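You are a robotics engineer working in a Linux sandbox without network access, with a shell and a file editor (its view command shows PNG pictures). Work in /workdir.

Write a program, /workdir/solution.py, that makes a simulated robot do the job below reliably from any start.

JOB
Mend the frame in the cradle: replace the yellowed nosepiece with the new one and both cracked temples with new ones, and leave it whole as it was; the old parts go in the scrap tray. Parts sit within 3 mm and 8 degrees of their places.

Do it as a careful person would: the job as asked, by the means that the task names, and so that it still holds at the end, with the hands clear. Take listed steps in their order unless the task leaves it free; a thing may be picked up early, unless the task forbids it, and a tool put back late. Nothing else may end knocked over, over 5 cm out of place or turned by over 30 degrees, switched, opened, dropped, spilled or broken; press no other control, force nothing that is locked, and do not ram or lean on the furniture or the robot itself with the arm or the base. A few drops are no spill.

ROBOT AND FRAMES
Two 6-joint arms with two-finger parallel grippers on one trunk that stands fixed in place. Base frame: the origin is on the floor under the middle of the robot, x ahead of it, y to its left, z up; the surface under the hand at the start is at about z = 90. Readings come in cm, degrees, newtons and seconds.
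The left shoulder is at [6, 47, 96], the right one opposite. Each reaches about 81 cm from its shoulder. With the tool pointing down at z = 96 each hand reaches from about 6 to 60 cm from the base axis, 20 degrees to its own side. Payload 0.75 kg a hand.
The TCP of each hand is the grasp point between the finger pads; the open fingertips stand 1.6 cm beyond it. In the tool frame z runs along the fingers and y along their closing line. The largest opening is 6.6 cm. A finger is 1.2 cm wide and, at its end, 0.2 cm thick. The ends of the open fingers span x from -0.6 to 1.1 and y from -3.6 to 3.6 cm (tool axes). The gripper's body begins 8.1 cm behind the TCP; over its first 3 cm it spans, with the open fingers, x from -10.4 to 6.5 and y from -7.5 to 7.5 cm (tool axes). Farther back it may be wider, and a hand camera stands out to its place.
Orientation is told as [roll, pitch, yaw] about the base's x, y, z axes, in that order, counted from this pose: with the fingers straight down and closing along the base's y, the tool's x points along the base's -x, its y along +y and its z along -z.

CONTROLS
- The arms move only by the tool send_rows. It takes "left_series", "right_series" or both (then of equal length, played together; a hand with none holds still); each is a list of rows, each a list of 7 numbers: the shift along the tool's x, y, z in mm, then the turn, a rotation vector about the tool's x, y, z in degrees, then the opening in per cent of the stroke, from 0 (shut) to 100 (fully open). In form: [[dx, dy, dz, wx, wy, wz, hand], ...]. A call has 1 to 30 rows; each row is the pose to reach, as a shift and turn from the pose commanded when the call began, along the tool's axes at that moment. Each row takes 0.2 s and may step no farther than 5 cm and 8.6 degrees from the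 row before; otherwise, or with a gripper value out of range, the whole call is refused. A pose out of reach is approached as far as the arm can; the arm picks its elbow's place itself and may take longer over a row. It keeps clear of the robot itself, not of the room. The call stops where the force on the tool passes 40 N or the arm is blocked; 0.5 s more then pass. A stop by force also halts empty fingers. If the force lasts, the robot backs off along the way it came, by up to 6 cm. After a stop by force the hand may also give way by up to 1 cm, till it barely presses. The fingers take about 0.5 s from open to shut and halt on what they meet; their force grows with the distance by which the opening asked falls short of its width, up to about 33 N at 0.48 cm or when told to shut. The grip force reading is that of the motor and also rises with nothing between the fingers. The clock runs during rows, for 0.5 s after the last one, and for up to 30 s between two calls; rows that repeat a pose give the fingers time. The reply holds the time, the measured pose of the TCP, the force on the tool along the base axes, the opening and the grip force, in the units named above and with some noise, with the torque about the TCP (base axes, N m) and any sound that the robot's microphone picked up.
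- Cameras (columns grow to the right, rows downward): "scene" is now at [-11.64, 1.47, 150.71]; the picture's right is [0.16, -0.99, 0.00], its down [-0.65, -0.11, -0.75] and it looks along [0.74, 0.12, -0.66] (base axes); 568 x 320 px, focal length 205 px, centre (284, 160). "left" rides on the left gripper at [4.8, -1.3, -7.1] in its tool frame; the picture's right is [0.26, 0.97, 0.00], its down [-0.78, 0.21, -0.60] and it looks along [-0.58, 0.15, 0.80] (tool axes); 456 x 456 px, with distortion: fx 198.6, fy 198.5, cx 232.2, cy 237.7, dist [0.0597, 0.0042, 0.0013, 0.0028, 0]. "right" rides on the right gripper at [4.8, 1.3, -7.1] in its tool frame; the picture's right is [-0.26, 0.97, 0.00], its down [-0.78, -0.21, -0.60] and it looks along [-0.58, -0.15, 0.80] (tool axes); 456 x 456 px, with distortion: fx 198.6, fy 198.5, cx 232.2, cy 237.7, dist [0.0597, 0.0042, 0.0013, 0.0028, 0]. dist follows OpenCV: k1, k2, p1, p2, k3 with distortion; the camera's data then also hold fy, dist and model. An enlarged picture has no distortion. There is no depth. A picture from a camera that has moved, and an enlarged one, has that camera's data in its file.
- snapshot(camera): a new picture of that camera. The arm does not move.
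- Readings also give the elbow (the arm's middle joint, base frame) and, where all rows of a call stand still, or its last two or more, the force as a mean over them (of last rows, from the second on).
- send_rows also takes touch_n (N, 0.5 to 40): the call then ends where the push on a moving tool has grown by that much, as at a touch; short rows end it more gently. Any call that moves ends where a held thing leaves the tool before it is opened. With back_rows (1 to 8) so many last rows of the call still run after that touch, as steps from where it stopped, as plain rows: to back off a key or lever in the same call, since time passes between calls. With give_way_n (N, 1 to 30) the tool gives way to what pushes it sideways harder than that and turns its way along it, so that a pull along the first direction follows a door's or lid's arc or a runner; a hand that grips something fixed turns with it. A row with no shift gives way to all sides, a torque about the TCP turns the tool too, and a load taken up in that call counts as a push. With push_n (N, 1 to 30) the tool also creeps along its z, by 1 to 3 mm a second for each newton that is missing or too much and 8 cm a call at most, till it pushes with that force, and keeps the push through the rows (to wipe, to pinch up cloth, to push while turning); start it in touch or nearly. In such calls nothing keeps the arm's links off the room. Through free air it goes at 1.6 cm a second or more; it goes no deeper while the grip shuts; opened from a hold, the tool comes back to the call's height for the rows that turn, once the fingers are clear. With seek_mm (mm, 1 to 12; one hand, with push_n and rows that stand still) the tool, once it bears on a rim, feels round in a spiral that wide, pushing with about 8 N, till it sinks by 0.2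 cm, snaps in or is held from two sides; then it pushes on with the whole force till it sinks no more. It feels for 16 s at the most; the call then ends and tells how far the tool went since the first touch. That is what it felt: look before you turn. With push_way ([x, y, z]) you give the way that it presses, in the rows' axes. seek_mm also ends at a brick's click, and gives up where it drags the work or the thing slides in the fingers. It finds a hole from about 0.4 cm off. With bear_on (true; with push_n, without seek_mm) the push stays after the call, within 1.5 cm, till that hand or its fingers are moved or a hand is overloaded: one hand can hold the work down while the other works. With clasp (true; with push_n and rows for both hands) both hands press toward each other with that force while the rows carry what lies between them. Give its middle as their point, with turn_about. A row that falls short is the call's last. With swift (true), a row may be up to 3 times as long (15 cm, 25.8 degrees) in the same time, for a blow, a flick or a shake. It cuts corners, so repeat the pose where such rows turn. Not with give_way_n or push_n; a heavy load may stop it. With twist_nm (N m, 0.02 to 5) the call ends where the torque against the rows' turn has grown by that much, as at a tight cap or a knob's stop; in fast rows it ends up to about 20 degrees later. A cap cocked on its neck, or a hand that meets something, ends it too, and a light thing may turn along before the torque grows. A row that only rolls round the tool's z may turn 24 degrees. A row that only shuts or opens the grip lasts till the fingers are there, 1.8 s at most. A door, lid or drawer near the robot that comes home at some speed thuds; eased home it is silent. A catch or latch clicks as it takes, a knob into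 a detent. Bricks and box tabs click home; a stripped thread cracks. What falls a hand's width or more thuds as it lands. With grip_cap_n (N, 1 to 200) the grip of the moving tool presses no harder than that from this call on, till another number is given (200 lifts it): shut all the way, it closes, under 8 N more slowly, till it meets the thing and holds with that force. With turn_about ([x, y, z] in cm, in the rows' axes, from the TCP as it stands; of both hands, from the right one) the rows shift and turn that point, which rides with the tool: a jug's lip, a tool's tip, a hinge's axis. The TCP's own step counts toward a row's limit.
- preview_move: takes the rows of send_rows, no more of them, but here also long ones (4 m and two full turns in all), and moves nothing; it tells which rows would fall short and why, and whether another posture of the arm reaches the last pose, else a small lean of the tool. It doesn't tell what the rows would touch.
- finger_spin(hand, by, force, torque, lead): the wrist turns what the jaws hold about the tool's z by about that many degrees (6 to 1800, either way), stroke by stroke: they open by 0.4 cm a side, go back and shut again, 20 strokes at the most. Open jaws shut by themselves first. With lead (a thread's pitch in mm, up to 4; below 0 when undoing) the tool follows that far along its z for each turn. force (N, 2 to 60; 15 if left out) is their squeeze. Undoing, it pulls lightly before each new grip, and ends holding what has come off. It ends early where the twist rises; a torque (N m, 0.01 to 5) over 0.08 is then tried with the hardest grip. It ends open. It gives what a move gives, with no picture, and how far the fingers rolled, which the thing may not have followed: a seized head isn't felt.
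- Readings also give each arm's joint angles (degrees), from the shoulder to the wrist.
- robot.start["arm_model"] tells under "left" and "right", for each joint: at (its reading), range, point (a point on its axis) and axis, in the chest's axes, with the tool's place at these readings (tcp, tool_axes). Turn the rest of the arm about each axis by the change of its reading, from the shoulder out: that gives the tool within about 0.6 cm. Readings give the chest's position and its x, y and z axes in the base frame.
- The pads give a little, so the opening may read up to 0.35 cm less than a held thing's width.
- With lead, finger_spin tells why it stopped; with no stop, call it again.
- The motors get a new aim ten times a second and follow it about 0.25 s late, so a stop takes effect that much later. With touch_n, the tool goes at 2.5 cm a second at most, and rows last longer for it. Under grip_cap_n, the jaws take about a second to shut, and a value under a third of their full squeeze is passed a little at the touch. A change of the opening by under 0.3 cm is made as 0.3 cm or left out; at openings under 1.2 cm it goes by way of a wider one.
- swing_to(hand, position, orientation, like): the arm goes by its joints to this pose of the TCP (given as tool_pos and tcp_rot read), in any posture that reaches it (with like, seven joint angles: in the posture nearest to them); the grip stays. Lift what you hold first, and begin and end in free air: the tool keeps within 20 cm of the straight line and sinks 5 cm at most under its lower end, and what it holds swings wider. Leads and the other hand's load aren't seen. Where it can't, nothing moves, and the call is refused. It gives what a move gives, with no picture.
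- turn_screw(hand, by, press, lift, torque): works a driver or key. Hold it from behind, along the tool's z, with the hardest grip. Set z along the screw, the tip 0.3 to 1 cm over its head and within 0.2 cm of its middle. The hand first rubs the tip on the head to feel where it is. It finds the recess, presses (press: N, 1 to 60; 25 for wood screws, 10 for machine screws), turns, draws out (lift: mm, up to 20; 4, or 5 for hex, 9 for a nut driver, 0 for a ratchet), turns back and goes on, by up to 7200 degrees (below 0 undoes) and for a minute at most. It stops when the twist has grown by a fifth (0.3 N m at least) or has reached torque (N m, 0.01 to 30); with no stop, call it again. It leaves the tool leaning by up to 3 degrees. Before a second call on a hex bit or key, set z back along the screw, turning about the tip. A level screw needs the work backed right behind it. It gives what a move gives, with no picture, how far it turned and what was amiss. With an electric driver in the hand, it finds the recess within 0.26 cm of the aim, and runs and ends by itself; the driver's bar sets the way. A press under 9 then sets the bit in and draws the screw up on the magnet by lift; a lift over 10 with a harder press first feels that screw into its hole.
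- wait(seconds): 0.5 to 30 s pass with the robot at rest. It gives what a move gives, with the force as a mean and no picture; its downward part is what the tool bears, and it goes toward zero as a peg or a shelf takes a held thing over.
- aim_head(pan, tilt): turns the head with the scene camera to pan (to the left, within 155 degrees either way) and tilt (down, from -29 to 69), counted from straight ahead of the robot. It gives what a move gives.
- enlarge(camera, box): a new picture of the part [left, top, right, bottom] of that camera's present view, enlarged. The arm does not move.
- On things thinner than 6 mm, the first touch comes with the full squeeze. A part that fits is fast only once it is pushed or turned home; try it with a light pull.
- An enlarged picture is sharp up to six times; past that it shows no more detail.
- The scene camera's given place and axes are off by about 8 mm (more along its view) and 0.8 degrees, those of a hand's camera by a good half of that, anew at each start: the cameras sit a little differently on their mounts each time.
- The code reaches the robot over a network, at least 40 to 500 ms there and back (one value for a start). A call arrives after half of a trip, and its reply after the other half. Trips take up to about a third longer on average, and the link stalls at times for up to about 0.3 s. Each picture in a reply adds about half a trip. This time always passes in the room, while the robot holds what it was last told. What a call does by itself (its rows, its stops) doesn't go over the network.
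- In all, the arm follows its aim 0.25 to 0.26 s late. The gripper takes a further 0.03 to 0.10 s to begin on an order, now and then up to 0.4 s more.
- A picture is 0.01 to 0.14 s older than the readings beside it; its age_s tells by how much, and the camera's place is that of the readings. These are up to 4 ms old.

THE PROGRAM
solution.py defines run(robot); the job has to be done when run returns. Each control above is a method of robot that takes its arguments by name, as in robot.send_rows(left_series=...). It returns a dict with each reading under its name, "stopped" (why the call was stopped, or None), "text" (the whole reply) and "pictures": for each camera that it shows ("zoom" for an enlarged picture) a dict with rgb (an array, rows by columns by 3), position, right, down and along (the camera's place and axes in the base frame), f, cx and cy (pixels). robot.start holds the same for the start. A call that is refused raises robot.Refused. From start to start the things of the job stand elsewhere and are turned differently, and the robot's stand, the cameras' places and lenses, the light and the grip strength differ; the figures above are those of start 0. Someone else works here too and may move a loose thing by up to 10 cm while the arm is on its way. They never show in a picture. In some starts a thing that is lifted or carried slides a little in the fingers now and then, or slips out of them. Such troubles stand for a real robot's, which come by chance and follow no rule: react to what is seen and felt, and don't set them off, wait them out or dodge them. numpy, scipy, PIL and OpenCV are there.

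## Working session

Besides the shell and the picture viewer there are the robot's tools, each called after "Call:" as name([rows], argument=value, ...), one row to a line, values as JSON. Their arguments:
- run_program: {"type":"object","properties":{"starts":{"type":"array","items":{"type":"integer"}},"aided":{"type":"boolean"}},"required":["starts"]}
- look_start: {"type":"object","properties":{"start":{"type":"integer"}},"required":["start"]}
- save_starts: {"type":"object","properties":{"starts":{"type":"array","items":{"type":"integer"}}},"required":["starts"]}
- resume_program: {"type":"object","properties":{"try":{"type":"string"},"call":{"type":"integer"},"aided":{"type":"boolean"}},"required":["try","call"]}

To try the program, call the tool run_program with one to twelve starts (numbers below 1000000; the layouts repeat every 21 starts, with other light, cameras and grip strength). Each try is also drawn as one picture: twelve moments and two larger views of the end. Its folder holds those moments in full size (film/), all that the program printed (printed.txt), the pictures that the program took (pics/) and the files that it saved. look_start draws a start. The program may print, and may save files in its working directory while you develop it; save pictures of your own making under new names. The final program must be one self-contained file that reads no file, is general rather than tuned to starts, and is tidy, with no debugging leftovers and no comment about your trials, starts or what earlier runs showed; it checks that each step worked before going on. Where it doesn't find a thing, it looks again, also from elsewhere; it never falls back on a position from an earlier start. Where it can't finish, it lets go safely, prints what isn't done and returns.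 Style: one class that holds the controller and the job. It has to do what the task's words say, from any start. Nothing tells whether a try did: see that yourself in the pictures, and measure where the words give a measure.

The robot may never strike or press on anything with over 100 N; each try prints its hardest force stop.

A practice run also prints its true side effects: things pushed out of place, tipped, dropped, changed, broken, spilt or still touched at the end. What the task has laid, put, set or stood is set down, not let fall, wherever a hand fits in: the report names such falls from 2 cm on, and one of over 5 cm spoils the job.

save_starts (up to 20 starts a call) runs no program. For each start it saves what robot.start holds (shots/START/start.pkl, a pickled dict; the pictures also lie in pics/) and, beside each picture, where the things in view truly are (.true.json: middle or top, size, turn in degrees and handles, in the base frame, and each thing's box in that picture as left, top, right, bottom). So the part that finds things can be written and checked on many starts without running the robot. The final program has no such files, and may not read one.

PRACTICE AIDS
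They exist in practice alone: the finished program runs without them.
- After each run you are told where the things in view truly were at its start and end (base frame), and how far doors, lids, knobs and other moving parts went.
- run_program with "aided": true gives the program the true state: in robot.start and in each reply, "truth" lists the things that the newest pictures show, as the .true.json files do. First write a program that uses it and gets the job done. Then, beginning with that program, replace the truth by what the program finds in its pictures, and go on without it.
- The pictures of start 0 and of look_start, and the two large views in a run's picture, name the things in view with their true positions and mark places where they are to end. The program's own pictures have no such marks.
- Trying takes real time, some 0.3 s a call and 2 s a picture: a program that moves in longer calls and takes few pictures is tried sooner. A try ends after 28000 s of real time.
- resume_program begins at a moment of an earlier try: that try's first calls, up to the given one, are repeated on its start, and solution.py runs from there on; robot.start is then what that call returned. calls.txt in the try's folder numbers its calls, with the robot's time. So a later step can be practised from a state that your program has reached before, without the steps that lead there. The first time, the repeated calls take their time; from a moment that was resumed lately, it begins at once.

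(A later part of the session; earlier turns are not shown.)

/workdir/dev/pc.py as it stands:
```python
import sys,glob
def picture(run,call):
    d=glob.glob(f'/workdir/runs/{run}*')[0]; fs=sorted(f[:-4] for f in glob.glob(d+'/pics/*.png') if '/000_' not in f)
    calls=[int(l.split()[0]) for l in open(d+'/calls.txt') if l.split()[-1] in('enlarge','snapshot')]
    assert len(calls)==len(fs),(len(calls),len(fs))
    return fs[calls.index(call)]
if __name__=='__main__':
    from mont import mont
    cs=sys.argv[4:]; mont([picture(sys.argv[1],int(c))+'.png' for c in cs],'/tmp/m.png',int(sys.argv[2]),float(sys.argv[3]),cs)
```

View /workdir/runs/044_start116/seq.png

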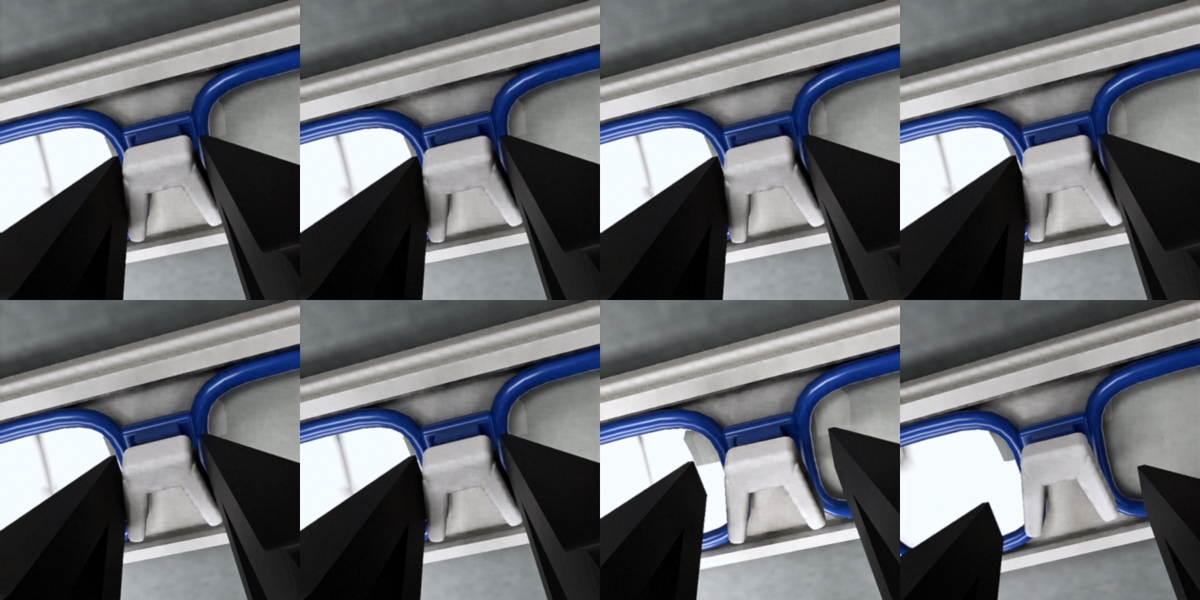

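```bash
cd /workdir/dev; awk '/MARK discard80/,/MARK pull162/' ../runs/042_start122/log.txt | grep -v "travel\|>> .*stopped" | cut -c1-130 | grep -v "bear.* \(4\|6\|8\|1[0-9]\) " ; grep -n "snapshot" ../runs/042_start122/calls.txt | cut -d: -f2 | cut -d' ' -f1 | tr '\n' ' '; python3 pc.py 042_start122 4 0.7 43 58 60 68 71 86 98 126 137 226 2>&1 | tail -1
```

```text
MARK discard80 call 80 t 131.4 cpu 8
  note 83 cracked left temple False 0.00 0 None
  shows 84 cracked left temple True area 8.31
PULL cracked right temple left (40.3 7.5 100.2 | -91 62 -0) hold (39.8 11.5 91.9 | 19 63 24) lever 1.4 gap 1.3 score 1.1
  locate 86 left True (0.95, 319) [0.26 0.31 0.04]
  locate 91 right True (0.66, 299) [ 0.84  0.24 -0.51]
  touch 95 [0.21 0.11 0.23]
    bear 96 right -10 [ 0.01 -0.   -0.08] [-2.5, -9.0, 12.5]
  locate 98 left False (0.96, 73) [0. 0. 0.]
  trim 101 [0.1] -> [ 0.09 -0.01  0.1 ]
  gripped 102 0.66 [ 0.09 -0.01  0.1 ]
    bear 103 right -11 [ 0.05  0.03 -0.07] [1.6, 5.4, 13.4]
    bear 105 right -13 [ 0.06  0.05 -0.06] [1.5, 1.5, 15.8]
   >> 106 heard: pop
    bear 108 right 0 [ 0.07 -0.06 -0.04] [0.8, 1.3, 0.2]
  lift off 111 True iou 0.05
MARK pull111 call 111 t 189.2 cpu 13
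  note 116 scrap tray True 0.80 102 (39.55 32.84 90.00 | yaw 0 lean 0)
  let go 119 cracked right temple tray (45.99 35.76 91.79 | yaw -75 lean 90) low 91.58
MARK discard120 call 120 t 213.0 cpu 14
  note 122 cracked right temple False 0.00 0 None
  shows 123 cracked right temple True area 15.26
PULL yellowed nosepiece left (39.8 15.1 92.5 | -104 8 180) hold (39.6 11.6 91.8 | 45 51 42) lever 1.7 gap 1.4 score 0.9
  locate 126 left True (0.94, 353) [ 0.58 -0.43 -0.48]
  locate 129 right True (0.56, 236) [-0.58 -0.55  1.2 ]
  touch 134 [ 0.11 -0.28 -0.08]
    bear 135 right -10 [ 0.09 -0.15 -0.06] [-1.5, 0.5, 12.1]
  locate 137 left True (0.86, 304) [ 0.07  0.04 -0.04]
  trim 142 [0.24 0.09] -> [-0.08  0.05  0.02]
  gripped 143 2.11 [-0.04  0.04  0.04]
    bear 144 right -12 [ 0.16 -0.16 -0.1 ] [0.3, 3.0, 12.5]
    bear 146 right -15 [ 0.17 -0.15 -0.09] [1.8, 3.1, 17.6]
    bear 148 right -19 [ 0.18 -0.17 -0.09] [0.0, -0.1, 21.3]
    bear 150 right -22 [ 0.21 -0.2  -0.1 ] [0.2, 0.3, 24.9]
    bear 152 right -26 [ 0.19 -0.21 -0.09] [-0.7, -1.0, 29.1]
    bear 154 right -29 [ 0.21 -0.2  -0.1 ] [1.6, 1.6, 33.3]
    bear 156 right -30 [ 0.19 -0.21 -0.06] [-0.7, -1.8, 34.4]
   >> 157 heard: pop
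    bear 159 right 0 [ 0.22 -0.2  -0.04] [-3.1, -4.7, -0.9]
  lift off 162 True iou 0.11
MARK pull162 call 162 t 284.0 cpu 20
6 58 60 69 71 109 111 160 162 ValueError: 68 is not in list
```

```bash
cd /workdir/dev; python3 pc.py 042_start122 4 0.8 33 58 60 69 71 86 91 126; grep -h "lift off" ../runs/04[012]*/log.txt | awk '{print $NF}' | sort -n | tr '\n' ' '; awk '/gripped 49/,/MARK pull71/' ../runs/042_start122/log.txt | grep "right" | cut -c1-120
```

```text
0.00 0.00 0.01 0.01 0.01 0.01 0.01 0.01 0.02 0.02 0.02 0.03 0.03 0.04 0.04 0.04 0.05 0.05 0.05 0.05 0.05 0.05 0.05 0.05 0.06 0.06 0.06 0.06 0.07 0.07 0.07 0.07 0.07 0.08 0.08 0.09 0.09 0.10 0.10 0.10 0.10 0.11 0.11 0.12 0.12 0.13 0.13 0.13 0.14 0.14 0.14 0.14 0.15 0.16 0.17 0.17 0.18 0.18 0.19 0.20 0.22 0.22 0.22 0.24 0.25 0.26 0.27 0.32 0.37 0.46 0.62     bear 50 right -13 [-0.01  0.02 -0.12] [-0.3, -0.3, 14.7]
    bear 52 right -17 [-0.01  0.02 -0.12] [0.8, 1.9, 21.1]
    bear 54 right -21 [-0.    0.03 -0.13] [-6.3, -18.5, 23.3]
    bear 57 right 0 [ 0.01  0.08 -0.12] [0.6, 3.5, 1.5]
  travel 61 right (41.1 14.4 96.0 | 23 54 -104)
```

View /tmp/m.png

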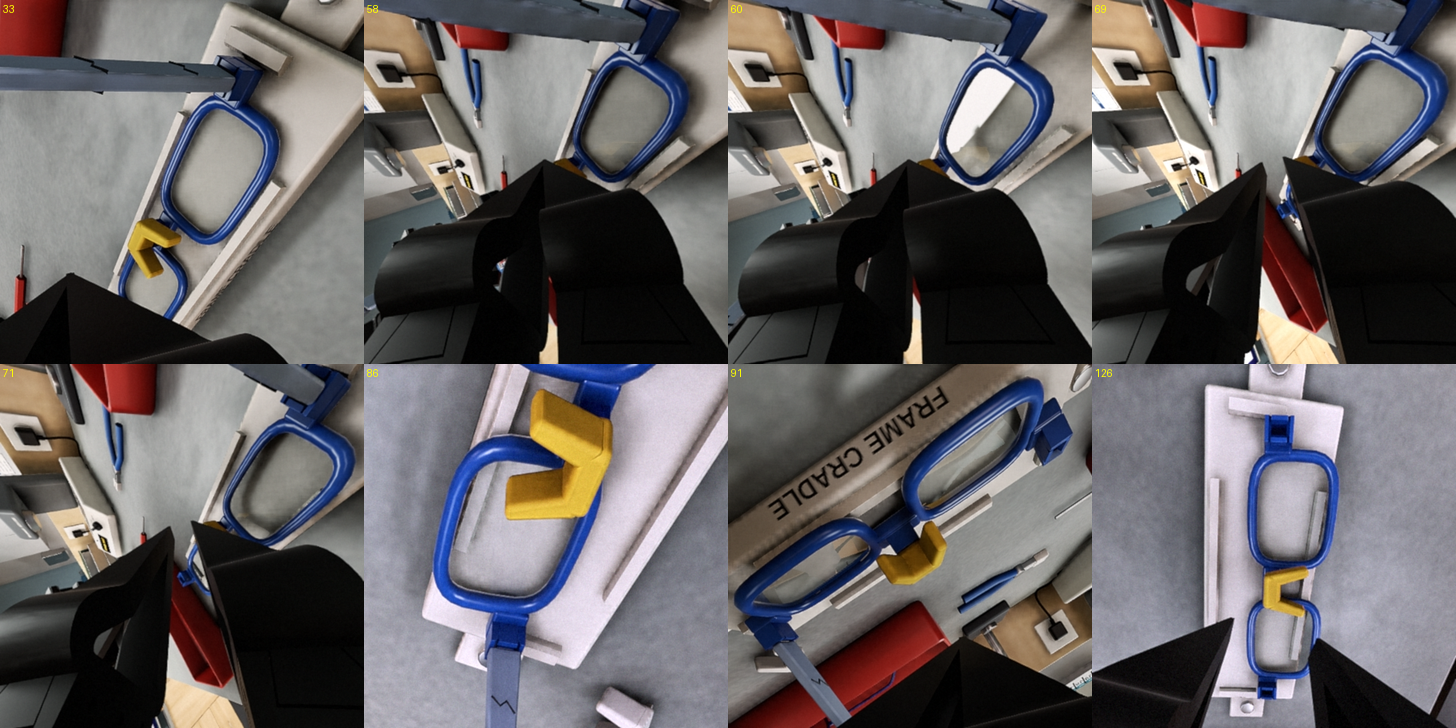

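```bash
cd /workdir; ls; ls src dev runs | head -150; wc -l src/*
```

```text
dev
pics
runs
shots
solution.py
src
start0
dev:
G.pkl
G2.pkl
G3.pkl
L.py
S.py
a.txt
b.txt
ba.py
ba2.py
cal.py
ed.py
fake.py
fit_fing.py
g1.py
h2.py
h3.py
h4.py
h5.py
hh.py
hooks.py
hv.py
kin.py
lay.py
lib0.py
lib1.py
lib2.py
lo.py
m.png
m2.png
mk.sh
models.py
mont.py
p1.py
p2.py
p3.py
pc.py
plan1.py
plan2.py
plan3.py
plot.py
push.py
q1.py
q2.py
q3.py
q4.py
q5.py
r1.py
r2.py
r3.py
rel.txt
rep.py
shots
src_029
src_038
src_041
summ.py
t1.py
t10.py
t11.py
t2.py
t3.py
t4.py
t5.py
t6.py
t7.py
t8.py
t9.py
u1.py
u2.py
u3.py
u4.py
util.py
vis.py

runs:
002_start0
003_start0
004_start0
005_start0
006_start0
008_start2
009_start2
010_start2
011_start0
012_start0
013_start0
014_start0
015_start0
016_start0
017_start0
018_start0
019_start0
020_start0
021_start0
022_start0
023_start0
024_start0
025_start0
026_start1
026_start11
026_start12
026_start2
026_start6
026_start8
027_start42
027_start43
027_start44
027_start45
027_start46
027_start47
027_start48
027_start49
027_start50
027_start51
028_start52
028_start53
028_start54
028_start55
028_start56
028_start57
028_start58
028_start59
028_start60
028_start61
029_start65
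029_start69
029_start70
029_start71
029_start74
029_start80
030_start71
031_start65
032_start65
033_start71
034_start65
035_start65
036_start65
037_start65
038_start63
038_start66
038_start70
038_start71
038_start72
038_start78
039_start63
040_start64
040_start67
040_start68
040_start73
  252 src/a_geo.py
  128 src/b_shapes.py
  276 src/c_vision.py
  261 src/d_core.py
  281 src/e_see.py
  177 src/f_plan.py
  315 src/g_job.py
 1690 total
```

```bash
cd /workdir; cat src/a_geo.py src/b_shapes.py src/c_vision.py
```

```text
"""Mend the spectacle frame in the cradle: a new nosepiece and two new temples.

Lengths are in cm, angles in degrees, poses are 4 x 4 matrices.  The motors' readings are
off by centimetres and degrees, so every hand measures its own error against the work with
its camera before it touches anything.
"""
from contextlib import suppress
from itertools import islice, product
from types import SimpleNamespace as Bag

import cv2
import numpy as np
from scipy.ndimage import percentile_filter
from scipy.spatial.transform import Rotation

# ------------------------------------------------------------------------------ poses

X, Y, Z = np.eye(3)


def turn(vector):
    """Rotation matrices of rotation vectors."""
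    vector = np.asarray(vector, float)
    matrix = Rotation.from_rotvec(vector.reshape(-1, 3), degrees=True).as_matrix()
    return matrix.reshape(vector.shape + (3,))


def about(axis, degrees):
    return turn(np.multiply.outer(degrees, axis))


def angle(R):
    return Rotation.from_matrix(R[:3, :3]).as_rotvec(degrees=True)


def pose(R=np.eye(3), p=(0, 0, 0)):
    T = np.zeros(np.broadcast_shapes(np.shape(R)[:-2], np.shape(p)[:-1]) + (4, 4))
    T[..., :3, :3], T[..., :3, 3], T[..., 3, 3] = R, p, 1
    return T


def shift(p):
    return pose(p=p)


def inv(T):
    return np.linalg.inv(T)


def put(T, points):
    """The points as the pose, or each of a stack of poses, places them."""
    points = np.asarray(points, float)
    place = T[:3, 3] if T.ndim == 2 else T[:, None, :3, 3]
    return points @ np.swapaxes(T[..., :3, :3], -1, -2) + place


def length(v):
    return np.linalg.norm(v, axis=-1)


def heading(v):
    return np.degrees(np.arctan2(v[..., 1], v[..., 0]))


def lean(T):
    """How far the z axis of a pose is from upright."""
    return np.degrees(np.arccos(np.clip(T[..., 2, 2], -1, 1)))


def best_of(merit, count):
    """The indices of the highest merits, leaving out the impossible."""
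    return [i for i in np.argsort(-merit)[:count] if merit[i] > -np.inf]


def spread_out(poses, merit, count):
    """The best few poses that aren't much alike."""
    chosen = []
    while len(chosen) < count and (merit > -np.inf).any():
        chosen.append(poses[merit.argmax()])
        unlike = length(put(poses, -8 * Z[None])[:, 0] - put(chosen[-1], -8 * Z))
        merit = np.where(unlike > 3.5, merit, -np.inf)
    return chosen


# ------------------------------------------------------------------------------- arms

UPPER_ARM, FOREARM, WRIST, CRANK = 30.594, 30.0, 19.98, 11.31
LOWEST = np.array([-170, -95, 27, -168, 12, -170])
HIGHEST = np.array([170, 66, 160, 168, 120, 170])
SLACK = np.array([0.3, 0.65, 0.3, 0.25, 0.2, 0.25])     # half the dead band of each joint
STIFFNESS = np.array([135, 340, 400, 88, 130, 40])      # of each joint, N cm per degree
SHOULDER_JOINT, WRIST_JOINTS = np.array([(0, 1, 0, 0, 0, 0), (0, 0, 0, 1, 1, 0)])
STROKE, EMPTY = 6.6, 0.12                               # openings of the fingers
FINGERTIP = np.array([0.33, 0, 1.6])
FINGERS_DOWN = np.diag([-1.0, 1, -1])
STAND_OFF = shift(-3.5 * Z)                             # from a grip back along the fingers


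def arm_model(name):
    """An arm as the robot believes it; the shoulder's place and the joints' errors are learnt."""
    side = 1 if name == "left" else -1
    axes = [(0.256 * side, 0.967, 0), (-0.776, 0.205 * side, -0.597), (-0.577, 0.153 * side, 0.802)]
    return Bag(name=name, side=side, shoulder=np.array([6, 47 * side, 96.0]), error=np.zeros(6),
               camera=pose(np.transpose(axes), (4.8, -1.3 * side, -7.1)))


def pointing(yaw, tilt, spin=0):
    """Hand axes: the fingers lean by tilt towards yaw and are rolled by spin."""
    return about(Z, yaw) @ about(-Y, tilt) @ FINGERS_DOWN @ about(Z, spin)


def tips_at(point, R, depth=0):
    """The hand's pose whose fingertips reach past the point by depth."""
    return pose(R, point) @ shift(np.multiply.outer(depth, Z) - FINGERTIP)


def tips_on(point, R):
    """The hand's pose whose shut fingertips stand on the point with their lowest corner."""
    return pose(R, point) @ shift(np.multiply.outer(np.clip(3 * R[..., 2, 0], -0.45, 0.45), X) - FINGERTIP)


def joints_for(arm, T):
    """Inverse kinematics; a pose out of reach gives a straight elbow."""
    R = T[..., :3, :3]
    w = T[..., :3, 3] - WRIST * R[..., 2] - arm.shoulder
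    cosine = ((w * w).sum(-1) - UPPER_ARM ** 2 - FOREARM ** 2) / (2 * UPPER_ARM * FOREARM)
    bend = np.arccos(np.clip(cosine, -1, 1))
    lift = np.arctan2(length(w[..., :2]), w[..., 2]) - np.arctan2(
        FOREARM * np.sin(bend), UPPER_ARM + FOREARM * np.cos(bend))
    lift, bend = np.degrees(lift), np.degrees(bend)
    M = np.swapaxes(about(Z, heading(w)) @ about(Y, lift + bend), -1, -2) @ R
    roll = heading(M[..., 2, :2] * (-1, 1))
    q = [heading(w), lift - CRANK, bend + CRANK, heading(M[..., 2]), lean(M), roll]
    return np.stack(q, -1) - arm.error


def links_at(arm, q):
    """Forward kinematics: the poses of the forearm (at the elbow) and of the hand."""
    q = np.moveaxis(q + arm.error, -1, 0)
    waist = about(Z, q[0])
    elbow = arm.shoulder + UPPER_ARM * (waist @ about(Y, q[1] + CRANK))[..., 2]
    forearm = waist @ about(Y, q[1] + q[2]) @ about(Z, q[3])
    R = forearm @ about(Y, q[4]) @ about(Z, q[5])
    return pose(forearm, elbow), pose(R, elbow + FOREARM * forearm[..., 2] + WRIST * R[..., 2])


def hand_at(arm, q):
    return links_at(arm, q)[1]


def levers(arm, q, point):
    """Per degree of each joint: the shift of a point that rides with the hand, and the turn."""
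    moves = hand_at(arm, q + 0.01 * np.eye(6)) @ inv(hand_at(arm, q))
    return np.array([np.r_[put(T, point) - point, angle(T)] for T in moves]).T * 100


def reserve(arm, T):
    """Degrees left to the nearest joint limit; below zero where the pose can't be taken."""
    q = joints_for(arm, T)
    return np.minimum(q - LOWEST, HIGHEST - q).min(-1)


# ------------------------------------------------------------------- solids and clearance

CORNERS = np.array(list(product((-1.0, 1.0), repeat=3)))
BEVELS = np.array([v / length(v) for v in (CORNERS[1:] + 1) / 2])
EDGES = [(i, i | bit) for i in range(8) for bit in (1, 2, 4) if not i & bit]
FACES = np.array([[i for i in range(8) if bool(i & bit) == side][:3]
                  for bit in (1, 2, 4) for side in (False, True)])


def rounded(corners, bevel):
    """Points on a box whose edges are rounded."""
    return (corners[:, None] + CORNERS[:, None] * (BEVELS * 1.04 - 1) * bevel).reshape(-1, 3) if bevel else corners


def block(middle, size, bevel=0, R=np.eye(3)):
    """The corners of a box."""
    return rounded(CORNERS * size / 2, bevel) @ R.T + middle


def span(x0, x1, y0, y1, z0, z1, bevel=0):
    low, high = np.array([x0, y0, z0]), np.array([x1, y1, z1])
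    return block((low + high) / 2, high - low, bevel)


def wedge(back, front, bevel=0):
    """Corners between two rectangles, each given as x0, x1, y0, y1, z."""
    return rounded(np.array([(r[i], r[2 + j], r[4]) for i in (0, 1) for j in (0, 1) for r in (back, front)]), bevel)


def placed(T, pieces):
    return [put(T, piece) for piece in pieces]


def solid(boxes):
    """Six-sided boxes as their planes, their corners and points along their edges."""
    boxes = np.array(boxes)
    a, b, c = np.moveaxis(boxes[:, FACES], 2, 0)
    normal = np.cross(b - a, c - a)
    normal *= (np.sign(((a - boxes.mean(1)[:, None]) * normal).sum(2)) / length(normal))[..., None]
    planes = np.concatenate([normal, -(normal * a).sum(2, keepdims=True)], 2)
    edges = [np.linspace(box[i], box[j], int(min(length(box[i] - box[j]), 20) / 1.1) + 2)[1:-1]
             for box in boxes for i, j in EDGES]
    corners = boxes.reshape(-1, 3)
    return Bag(planes=planes.swapaxes(0, 1).astype("f4"), corners=corners,
               points=np.concatenate(edges + [corners]))


def distance(points, body):
    """The least distance of each row of points from a solid."""
    points = points.astype("f4")
    outside = points @ body.planes[0, :, :3].T + body.planes[0, :, 3]
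    for plane in body.planes[1:]:
        np.maximum(outside, points @ plane[:, :3].T + plane[:, 3], out=outside)
    return outside.min((-1, -2))


def clearance(mover, poses, room):
    """The gap between the room and a solid at each of its poses."""
    chunks = np.array_split(poses, len(poses) // 40 + 1)
    return np.concatenate([np.minimum(distance(put(T, mover.points), room),
                                      distance(put(inv(T), room.corners), mover)) for T in chunks])


def blocked(a, b, body):
    """Whether the lines from the points a to the points b pass through a solid."""
    fa, fb = (np.einsum("...i,fmi->...fm", p.astype("f4"), body.planes[..., :3]) + body.planes[..., 3]
              for p in np.broadcast_arrays(a, b))
    t = fa / np.where(fa == fb, 1, fa - fb)
    enter = np.where(fa > 0, np.where(fb > 0, 2, t), 0).max(-2)
    return (enter < np.where(fb > 0, t, 1).min(-2)).any(-1)


def fingertip_shape(gap):
    finger = wedge((-1.85, 1.75, 0.43, 2.15, -3), (-0.17, 0.83, 0, 0.15, 1.6)) + gap / 2 * Y
    return [finger, finger * (1, -1, 1)]


def hand_shape(arm, gap):
    """Everything of a hand behind its fingertips."""
    root = wedge((-2.8, 3, 0.4, 2.5, -7.5), (-1.85, 1.75, 0.43, 2.15, -3)) + gap / 2 * Y
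    lens = -1.4 * arm.side
    return [root, root * (1, -1, 1),
            span(-2.6, 3.3, -7.6, 7.6, -10.4, -7.5), span(-3.7, 1.5, -2.1, 2.1, -14, -10),
            span(-10.7, -3.5, -2.3, 2.3, -14.4, -9.8), span(-2.8, 2.8, -3, 3, -22.5, -14),
            span(3.3, 6.6, lens - 1.3, lens + 1.3, -9.5, -6.9)]


FOREARM_SHAPE = span(-3, 3, -3, 3, 0, FOREARM + 2)


# ----------------------------------------------------------------------------- the work
# The origin of a thing is on the bench under its middle; that of a part is where its peg begins.

BENCH, LENS_TOP, NOSE_TOP, TRAY_FLOOR = 90.0, 1.5, 1.12, 0.4
SEATS = {"left": shift((0.8, 6.35, 2.48)), "right": shift((0.8, -6.35, 2.48)), "nose": shift((0.8, 0, 2.29))}
HOLDERS = {"left": shift((4.5, 2.4, 1.6)), "right": shift((4.5, -2.4, 1.6))}
TRAY_INSIDE = span(-9, 9, -5, 5, TRAY_FLOOR, 2)
CRADLE_RIDGES = [(span(-2.7, -2.25, -4.6, 4.6, 1.2, 1.7), -X), (span(2.25, 2.7, -4.6, 4.6, 1.2, 1.7), X),
                 (span(-0.4, 2, 6.95, 7.4, 1.2, 1.7), Y), (span(-0.4, 2, -7.4, -6.95, 1.2, 1.7), -Y)]


def grid(*choices):
    """Every combination of the choices, as one array for each."""
    return np.array(list(product(*choices)), float).T


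def both_sides(pieces):
    return pieces + [piece * (1, -1, 1) for piece in pieces]


def thing(name, colour, shape, bulk, marks, yaws, rests=(np.eye(4),), sure=0.5, **more):
    """Something on the bench: its shape is what is seen, its bulk what the arms keep clear of.

    Marks are points to aim cameras at, yaws and rests the ways in which it may lie, and sure is
    the share of its outline that has to match.
    """
    return Bag(name=name, colour=colour, shape=shape, bulk=bulk, marks=np.array(marks, float),
               yaws=yaws, rests=rests, rest=rests[0], sure=sure, at=None, handled=False, not_at=[], **more)


def others(things, without):
    return [thing for thing in things if all(thing is not other for other in without)]


def boxes_of(things, kind="bulk"):
    return [box for thing in things if thing.at is not None for box in placed(thing.at, getattr(thing, kind))]


def resting(shape, *turns):
    """The poses in which a shape lies on the bench when turned so."""
    return [pose(R, -(np.concatenate(shape) @ R[2]).min() * Z) for R in turns]


def rim():
    """A lens's rim: a tube along a rounded rectangle, in convex pieces."""
    t, u = np.radians(np.arange(0, 361, 11.25)), np.radians(np.arange(0, 360, 22.5))
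    way, half = np.c_[np.cos(t), np.sin(t), 0 * t], np.array([1.9, 2.35, 1])
    line, out = np.sign(way) * np.abs(way) ** 0.56 * half, np.sign(way) * np.abs(way) ** 1.44 / half
    rings = (line + (0, 3.3, 1.44))[:, None] + 0.24 * (
        (out / length(out)[:, None])[:, None] * np.cos(u)[:, None] + np.outer(np.sin(u), Z))
    return [np.r_[a, b] for a, b in zip(rings, rings[1:])]


def slab(half_x, half_y, radius, height):
    """A plate with rounded corners."""
    x, y, z, t = grid((-1, 1), (-1, 1), (0, height), np.radians(range(0, 91, 15)))
    return np.c_[x * (half_x - radius + radius * np.cos(t)), y * (half_y - radius + radius * np.sin(t)), z]


def spectacle_frame():
    hinge = [span(0.22, 1.38, 5.6, 6.8, 1.2, 1.8, 0.1), span(0.225, 1.375, 5.925, 6.775, 1.7, 2.48)]
    bridge = [span(0.34, 1.26, -1.1, 1.1, 1.2, 1.68, 0.08), span(0.42, 1.18, -0.525, 0.525, 1.6, 2.28)]
    cradle = [span(-3.2, 3.2, -9.8, 9.8, 0, 0.5), span(-3.2, 3.2, -7.8, 7.8, 0, 1.7)]
    marks = [(1.9 * np.cos(a), side * (3.3 + 2.4 * np.sin(a)), 1.7)
             for side in (1, -1) for a in np.radians(range(0, 360, 36))] + [(0.8, 6.9, 1.7), (0.8, -6.9, 1.7)]
    return thing("frame", "blue", both_sides(rim() + hinge) + bridge, cradle + both_sides(hinge[1:]),
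                 marks, range(-30, 31, 10), sure=0.4)


def scrap_tray():
    walls = both_sides([span(-9.5, 9.5, 5.1, 5.5, 0, 3.5)])
    walls += [span(x - 0.2, x + 0.2, -5.5, 5.5, 0, 3.5) for x in (-9.3, 9.3)]
    marks = np.c_[grid((-9.5, -3, 3, 9.5), (-5.5, 5.5), (3.5,)).T]
    return thing("scrap tray", "red", [slab(9.5, 5.5, 1, 3.5)], walls, marks, range(-90, 90, 10))


def spares_board():
    holders = both_sides([span(3.65, 5.35, 1.9, 2.9, 0.8, 3.4)]) + [span(-4.6, -2.4, -1.1, 1.1, 0.8, 2.2)]
    marks = np.c_[grid((-7, 0, 7), (-5, 5), (0.8,)).T]
    return thing("spares board", "green", [slab(7, 5, 0.75, 0.8)], [span(-7, 7, -5, 5, 0, 0.8)] + holders,
                 marks, range(-90, 90, 10))


def temple(name, colour, seat):
    """A temple, gripped by the faces or the edges of its shank."""
    def pieces(bevel):
        return [wedge((-0.555, 0.555, -0.21, 0.21, 0), (-0.3, 0.3, -0.21, 0.21, 10.18), bevel),
                block((-1.22, 0, 11.61), (0.86, 0.42, 3.55), bevel, about(Y, -32.5)),
                span(-0.3, 0.3, -0.15, 0.15, -0.61, 0.2, bevel / 2)]

    marks = [(0, 0, z) for z in (-0.6, 1, 2.5, 7, 10)] + [(-2.2, 0, 13.2)]
    height, yaw, skew, tilt, spin = grid((3.5, 4.5, 6, 8), range(0, 360, 90), (0, -12, 12), range(30, 96, 8), (0, 180))
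    by_edges = yaw % 180 > 0
    grips = tips_at(np.outer(height, Z), pointing(yaw + skew, tilt, spin), np.where(by_edges, 0.65, 0.85))
    y, way, yaw, slope, roll = grid((-2, 0, 2), (0, 180), (-15, 0, 15), (75, 90, 105), range(0, 360, 30))
    middle = np.array([-0.7, 0, 6.5])
    scrapped = pose(about(Z, way + yaw) @ about(Y, slope) @ about(Z, roll), np.outer(y, Y)) @ shift(-middle)
    return thing(name, colour, pieces(0.08), pieces(0), marks, range(0, 360, 10), resting(pieces(0), about(X, 90), about(X, -90)),
                 seat=seat, peg=0.6, top=None, near_peg=np.array(marks[:3]), middle=middle, opening=2.2, grips=grips, scrapped=scrapped,
                 grip_cost=0.03 * height + 0.03 * np.abs(skew) + 0.004 * np.abs(tilt - 65),
< truncated lines 353-373 >
...roll), np.c_[x, y, 0 * x]) @ shift(-middle)
    rests = resting(pieces(0.12), *(about(Y, pitch) @ about(X, roll) for pitch, roll in (
        (-20, 0), (90, 0), (5, 41), (5, -41), (11, 90), (11, -90), (-90, 0), (0, 180))))
    return thing(name, colour, pieces(0.22), pieces(0), marks, range(0, 360, 15), rests,
                 seat="nose", peg=0.5, top=NOSE_TOP, near_peg=np.array(marks), middle=middle, opening=3.2, grips=np.r_[across, along], scrapped=scrapped,
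                 grip_cost=grip_cost, fit_cost=np.r_[fit_cost, np.full(len(along), np.inf)])


# ------------------------------------------------------------------------------ pictures


def view_of(picture, correction=np.eye(4)):
    """An undistorted picture, rid of its colour cast, with the corrected pose of its camera."""
    axes = np.stack([picture["right"], picture["down"], picture["along"]], 1)
    T = correction @ pose(Rotation.from_matrix(axes).as_matrix(), picture["position"])
    image = cv2.GaussianBlur(picture["rgb"].astype("f4"), (0, 0), 0.8)
    some = image[::4, ::4].reshape(-1, 3)
    grey = some[(some.min(1) > 0.75 * some.max(1)) & (some.min(1) > 70) & (some.max(1) < 245)]
    if len(grey) > 500:
        image *= np.median(grey.mean(1, keepdims=True) / grey, 0)
    return Bag(T=T, image=image, size=np.array(image.shape[1::-1]), f=picture["f"],
               centre=np.array([picture["cx"], picture["cy"]], float), masks={}, hide=[], from_head=False)


def pixels(view, points):
    local = put(inv(view.T), points)
    return local[..., :2] / np.maximum(local[..., 2:], 0.3) * view.f + view.centre


def rays(view, uv):
    uv = (np.asarray(uv, float) - view.centre) / view.f
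    ray = np.concatenate([uv, np.ones(uv.shape[:-1] + (1,))], -1) @ view.T[:3, :3].T
    return ray / length(ray)[..., None]


def on_level(view, uv, z):
    """Where the pixels' rays meet a level plane."""
    ray = rays(view, uv)
    return view.T[:3, 3] + ray * (z - view.T[2, 3]) / ray[..., 2:]


def brighter(view):
    """The brightness of each pixel over that of the unshaded bench round it; only small things stand out."""
    grey = view.image.min(2)
    cm = int(np.clip(view.f / (view.T[2, 3] - BENCH), 3, 60))
    opened = cv2.morphologyEx(grey, cv2.MORPH_OPEN, np.ones((2 * cm + 1, 2 * cm + 1), "u1"))
    bench = percentile_filter(cv2.resize(grey, 2 * view.size // cm, interpolation=cv2.INTER_AREA), 80, 15)
    return grey / (np.maximum(opened, cv2.resize(bench, view.size)) + 1)


def mask(view, colour):
    """How well each pixel has the colour, from 0 to 1."""
    if colour not in view.masks:
        r, g, b = np.moveaxis(view.image, 2, 0)
        most, least = view.image.max(2), view.image.min(2)
        share = {
            "blue": lambda: ((b - np.maximum(r, g)) / (b + 12) - 0.19) / 0.16,
            "pale blue": lambda: (0.16 - np.abs((b - r) / (b + 12) - 0.24)) / 0.06,
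            "green": lambda: ((g - np.maximum(r, b)) / (g + 12) - 0.10) / 0.08,
            "red": lambda: ((r - np.maximum(g, b)) / (r + 12) - 0.30) / 0.15,
            "yellow": lambda: ((np.minimum(r, 1.3 * g) - b) / (r + 12) - 0.45) / 0.15,
            "black": lambda: (75 - most) / 20,
            "white": lambda: np.minimum((brighter(view) - 1.07) / 0.15, (least / (most + 1) - 0.65) / 0.1),
        }[colour]()
        view.masks[colour] = np.clip(share, 0, 1).astype("f4")
    return view.masks[colour]


def sample(image, uv):
    uv = np.asarray(uv, "f4")
    return cv2.remap(image, uv[..., 0], uv[..., 1], cv2.INTER_LINEAR, borderMode=cv2.BORDER_REPLICATE)


def cover(view, pieces, scale=1):
    """The pixels that convex pieces cover."""
    canvas = np.zeros(np.round(view.size[::-1] * scale).astype(int), "u1")
    for piece in pieces:
        if ((piece - view.T[:3, 3]) @ view.T[:3, 2]).min() > 0.5:
            hull = cv2.convexHull(((pixels(view, piece) + 0.5) * scale - 0.5).astype("f4"))
            cv2.fillConvexPoly(canvas, np.round(hull * 16).astype("i4"), 1, shift=4)
    return canvas


def outline(view, pieces, hide=(), step=4):
    """Samples along the silhouette: points, their pixels and the outward normals."""
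    found = [np.zeros((0, 7))]
    for piece in pieces:
        depth = (piece - view.T[:3, 3]) @ view.T[:3, 2]
        uv = pixels(view, piece)
        if depth.min() < 0.5 or (uv.max(0) < 0).any() or (uv.min(0) > view.size).any():
            continue
        a = cv2.convexHull(uv.astype("f4"), returnPoints=False)[:, 0]
        b = np.roll(a, -1)
        side = length(uv[b] - uv[a]) + 1e-9
        way = np.r_[0, np.cumsum(side)]
        along = np.arange(step / 2, way[-1], step)
        i = np.searchsorted(way, along) - 1
        a, b, t = a[i], b[i], ((along - way[i]) / side[i])[:, None]
        deep = t * depth[a, None] / (t * depth[a, None] + (1 - t) * depth[b, None])
        normal = (uv[b] - uv[a])[:, ::-1] * (1, -1) / side[i, None]
        found.append(np.c_[piece[a] + deep * (piece[b] - piece[a]), uv[a] + t * (uv[b] - uv[a]), normal])
    found = np.concatenate(found)
    found = found[((found[:, 3:5] > 3) & (found[:, 3:5] < view.size - 4)).all(1)]
    u, v = np.round(found[:, 3:5] + 2 * found[:, 5:]).astype(int).T
    covered = cover(view, pieces) | cv2.dilate(cover(view, hide), np.ones((7, 7), "u1"))
    return np.split(found[covered[v, u] == 0], (3, 5), axis=1)


def nearest_edges(view, uv, normal, reach, colour):
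    """Along each normal: the offset of the best edge out of the colour, and its strength."""
    steps = np.arange(-int(reach) - 5, int(reach) + 6.0)
    line = uv[:, None] + steps[:, None] * normal[:, None]
    seen = sample(view.image, line)
    slope = np.zeros(seen.shape[:2])
    slope[:, 1:-1] = length(seen[:, 2:] - seen[:, :-2])
    strength = slope / (slope + 25) * ((line > 0) & (line < view.size - 1)).all(2)
    if colour:
        share = sample(mask(view, colour), line)
        strength[:, 3:-3] *= np.clip(share[:, :-6] - share[:, 6:], 0, 1)
    nearness = np.exp(-0.5 * (steps / max(0.8 * reach, 1.5)) ** 2)
    rows = np.arange(len(uv))
    best = (strength * nearness)[:, 5:-5].argmax(1) + 5
    weight = strength[rows, best]
    best += slope[rows[:, None], best[:, None] + np.arange(-2, 3)].argmax(1) - 2
    around = best[:, None] + np.arange(-2, 3)
    peak = np.maximum(slope[rows[:, None], around] - 0.5 * slope[rows, best, None], 0) + 1e-6
    return (peak * steps[around]).sum(1) / peak.sum(1), np.where(weight > 0.15, weight, 0)


def fit(pieces, T, views, colour, spread, reaches=(16, 10, 6, 4, 3, 3), prior=None, pivot=None):
    """Move a shape from the pose T until its silhouette lies on the edges in the views.

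    Spread tells how far (three shifts, three turns) it may be from the prior pose.  Returns the
    pose, the share and number of silhouette samples matched, and the covariance about the pivot.
    """
    prior = T if prior is None else prior
    pivot = np.concatenate(pieces).mean(0) if pivot is None else pivot
    for reach in reaches:
        middle, terms = put(T, pivot), []
        for view in views:
            points, uv, normal = outline(view, placed(T, pieces), view.hide)
            if len(points):
                local = put(inv(view.T), points)
                across = np.c_[normal, -(normal * local[:, :2]).sum(1) / local[:, 2]]
                gain = view.f / local[:, 2:] * across @ view.T[:3, :3].T
                terms.append(np.c_[gain, np.radians(np.cross(points - middle, gain)),
                                   np.c_[nearest_edges(view, uv, normal, reach, colour)]])
        if not terms:
            return Bag(T=T, share=0, count=0, crispness=0)
        terms = np.concatenate(terms)
        J, offset, weight = terms[:, :6], terms[:, 6], terms[:, 7]
        back = np.r_[put(prior, pivot) - middle, angle(prior @ inv(T))]
        spring = np.diag((6 + reach ** 2 / 2) / np.square(spread))
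        step = np.zeros(6)
        for width in (1, 0.6, 0.4, 0.3, 0.3):
            w = weight / (1 + ((offset - J @ step) / max(0.7, reach * width)) ** 2)
            step = np.linalg.solve(J.T @ (J * w[:, None]) + spring, J.T @ (w * offset) + spring @ back)
        T = shift(middle + step[:3]) @ pose(turn(step[3:])) @ shift(-middle) @ T
    matched = (weight > 0) & (np.abs(offset - J @ step) < 1.5)
    doubt = np.linalg.inv(J[matched].T @ J[matched] / 9 + np.diag(1 / np.square(spread)))
    return Bag(T=T, share=matched.mean(), count=matched.sum(), crispness=(weight * matched).mean(), doubt=doubt)


def slide(pieces, trials, view, colour, reach):
    """Rough search: each trial pose swung about the camera to cover the colour; the best first."""
    scale = 0.35
    border = int(reach * scale) + 1
    field = (mask(view, colour) - 0.25) * (1 - cover(view, view.hide))
    field = np.pad(cv2.resize(field, tuple(np.round(view.size * scale).astype(int)), interpolation=cv2.INTER_AREA), border)
    eye, found = view.T[:3, 3], []
    for T in trials:
        stencil = cover(view, placed(T, pieces), scale).astype("f4")
        _, score, _, at = cv2.minMaxLoc(cv2.matchTemplate(field, stencil, cv2.TM_CCORR))
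        uv = np.clip(pixels(view, put(T, np.concatenate(pieces).mean(0))), 0, view.size)
        swing = turn(np.degrees(np.cross(rays(view, uv), rays(view, uv + (np.array(at) - border) / scale))))
        found.append((score / np.sqrt(stencil.sum() + 1), shift(eye) @ pose(swing) @ shift(-eye) @ T))
    return [T for _, T in sorted(found, key=lambda item: -item[0])]


def near_and_far(view, T, middle, rolls=(-6, -3, 0, 3, 6), scales=(0.9, 0.95, 1, 1.05, 1.1)):
    """Trial poses that are rolled about, and moved along, the line of sight."""
    eye = view.T[:3, 3]
    return [shift(eye + (middle - eye) * far) @ pose(about((middle - eye) / length(middle - eye), roll))
            @ shift(-middle) @ T for roll, far in product(rolls, scales)]


def lying(thing, rest, yaw, point):
    """The pose of a thing that rests on the bench with its middle over the point."""
    T = pose(about(Z, yaw)) @ rest
    return shift(np.r_[(point - put(T, thing.marks.mean(0)))[:2], BENCH]) @ T


def grounded(view, thing, rest, T):
    """The resting pose that looks most like T."""
    middle, spin = thing.marks.mean(0), (T @ inv(rest))[:3, :3]
    point = on_level(view, pixels(view, put(T, middle)), BENCH + put(rest, middle)[2])
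    return lying(thing, rest, heading(spin[:2, 0] + spin[1::-1, 1] * (1, -1)), point)


def edge_colour(thing):
    """White is too like the bench to tell edges by."""
    return None if thing.colour == "white" else thing.colour


def worth(seen):
    return seen.share * min(seen.count, 40)


def refit(view, thing, rest, T, spread):
    """Fit a resting thing.  The head tells its distance badly, so there it is set back on the bench."""
    twist = 0.05 if getattr(thing, "place", None) == "board" else 10 * spread
    seen = fit(thing.shape, T, [view], edge_colour(thing), (spread, spread, 1 if view.from_head else 0.3, 1, 1, twist))
    seen.rest, seen.T = rest, grounded(view, thing, rest, seen.T) if view.from_head else seen.T
    if not edge_colour(thing):      # the bench's grain makes faint edges anywhere
        seen.share = min(seen.share, 1.2 * seen.crispness)
    return seen


def match(view, thing, point, reach):
    """The best fit of a thing that lies within reach of a point; once handled, it may rest in any way."""
    reach = reach * view.f / length(point - view.T[:3, 3])
    return max((refit(view, thing, rest, grounded(view, thing, rest, T), 1) for rest in thing.rests[:None if thing.handled else 1]
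                for T in slide(thing.shape, [lying(thing, rest, yaw, point) for yaw in thing.yaws],
                               view, thing.colour, reach)[:5]), key=worth)


def miscoloured(part, T, views, seat):
    """How much of a temple's end isn't blue where its shank would be, or is blue where its peg would be."""
    wrong, whole = 0, 1
    above_mouth = np.clip(put(inv(T), seat[:3, 3])[2], -part.peg, 0)
    for view in views:
        shank, peg = (cover(view, [put(T, np.c_[piece[:, :2], np.clip(piece[:, 2], above_mouth, 1)])]) for piece in part.shape[::2])
        seen, blue = 1 - cover(view, view.hide), mask(view, part.colour)
        wrong += (seen * np.where(shank, 1 - blue, peg * blue)).sum()
        whole += (seen * (shank | peg)).sum()
    return wrong / whole


def fit_held(part, hand, views, seat):
    """Fit a part that the hand holds; it is where it was, unless it fits clearly better having slid.

    The pads keep a temple from twisting, which is better than its glossy faces would show.
    """
    was, spread = hand @ part.in_hand, (0.3, 0.3, 0.3, 3, 3, 2) if part.top else (0.3, 0.3, 0.08, 3, 3, 0.02)

    def measure(up, across, pivot, reaches):
        T = hand @ shift(FINGERTIP) @ pose(about(Y, pivot)) @ shift(-FINGERTIP) @ part.in_hand
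        T = shift(up * T[:3, 2] + across * np.cross(T[:3, 2], hand[:3, 1])) @ T
        seen = fit(part.shape[:-1], T, views, edge_colour(part), spread, reaches, pivot=0 * Z)
        seen = fit(part.shape, seen.T, views, None, spread, (5, 4, 3), prior=T, pivot=0 * Z)
        seen.wrong = 0 if part.top else miscoloured(part, seen.T, views, seat)
        sunk = max(seat[2, 3] - seen.T[2, 3] - 0.1, 0)
        seen.merit = seen.share - seen.wrong - sunk - 0.1 * length((seen.T - was)[:3, 3]) - 0.004 * abs(pivot)
        return seen

    fits = [measure(0, 0, 0, reaches) for reaches in ((12, 8, 5), (30, 20, 12, 8, 5))]
    if max(seen.merit for seen in fits) < 0.66:
        fits += [measure(*slid, (24, 14, 8, 5)) for slid in grid(np.arange(-0.8, 1.3, 0.4), (-0.35, 0, 0.35), (-14, 0, 14)).T]
    return max(fits, key=lambda seen: seen.merit * np.sqrt(seen.count / seen.share if seen.share else 0))


def unexplained(view, colour):
    """The mask of a colour without what the things known account for."""
    return mask(view, colour) * (1 - cv2.dilate(cover(view, view.hide), np.ones((5, 5), "u1")))


def blobs(view, colour, radius, region):
    """The points of a region of the bench round which most of a colour shows, the likeliest first."""
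    width = 0.4 * radius * view.f / length(region.mean(0) - view.T[:3, 3])
    found = unexplained(view, colour) * cover(view, [region])
    mass = cv2.GaussianBlur(found, (0, 0), width) - 0.7 * cv2.GaussianBlur(found, (0, 0), 2 * width)
    while mass.max() > 0.004:
        uv = cv2.minMaxLoc(mass)[3]
        cv2.circle(mass, uv, int(3 * width), 0, -1)
        yield on_level(view, uv, BENCH + 1)


def patches(view, colour):
    """The outlines, at the bench's level, of the sizeable patches of a colour."""
    found = cv2.morphologyEx((unexplained(view, colour) > 0.5).astype("u1"), cv2.MORPH_CLOSE, np.ones((7, 7), "u1"))
    outlines = [on_level(view, uv[:, 0], BENCH + 0.5)
                for uv in cv2.findContours(found, cv2.RETR_EXTERNAL, cv2.CHAIN_APPROX_SIMPLE)[0]]
    return [points for points in outlines if cv2.contourArea(cv2.convexHull(points[:, :2].astype("f4"))) > 5]
```

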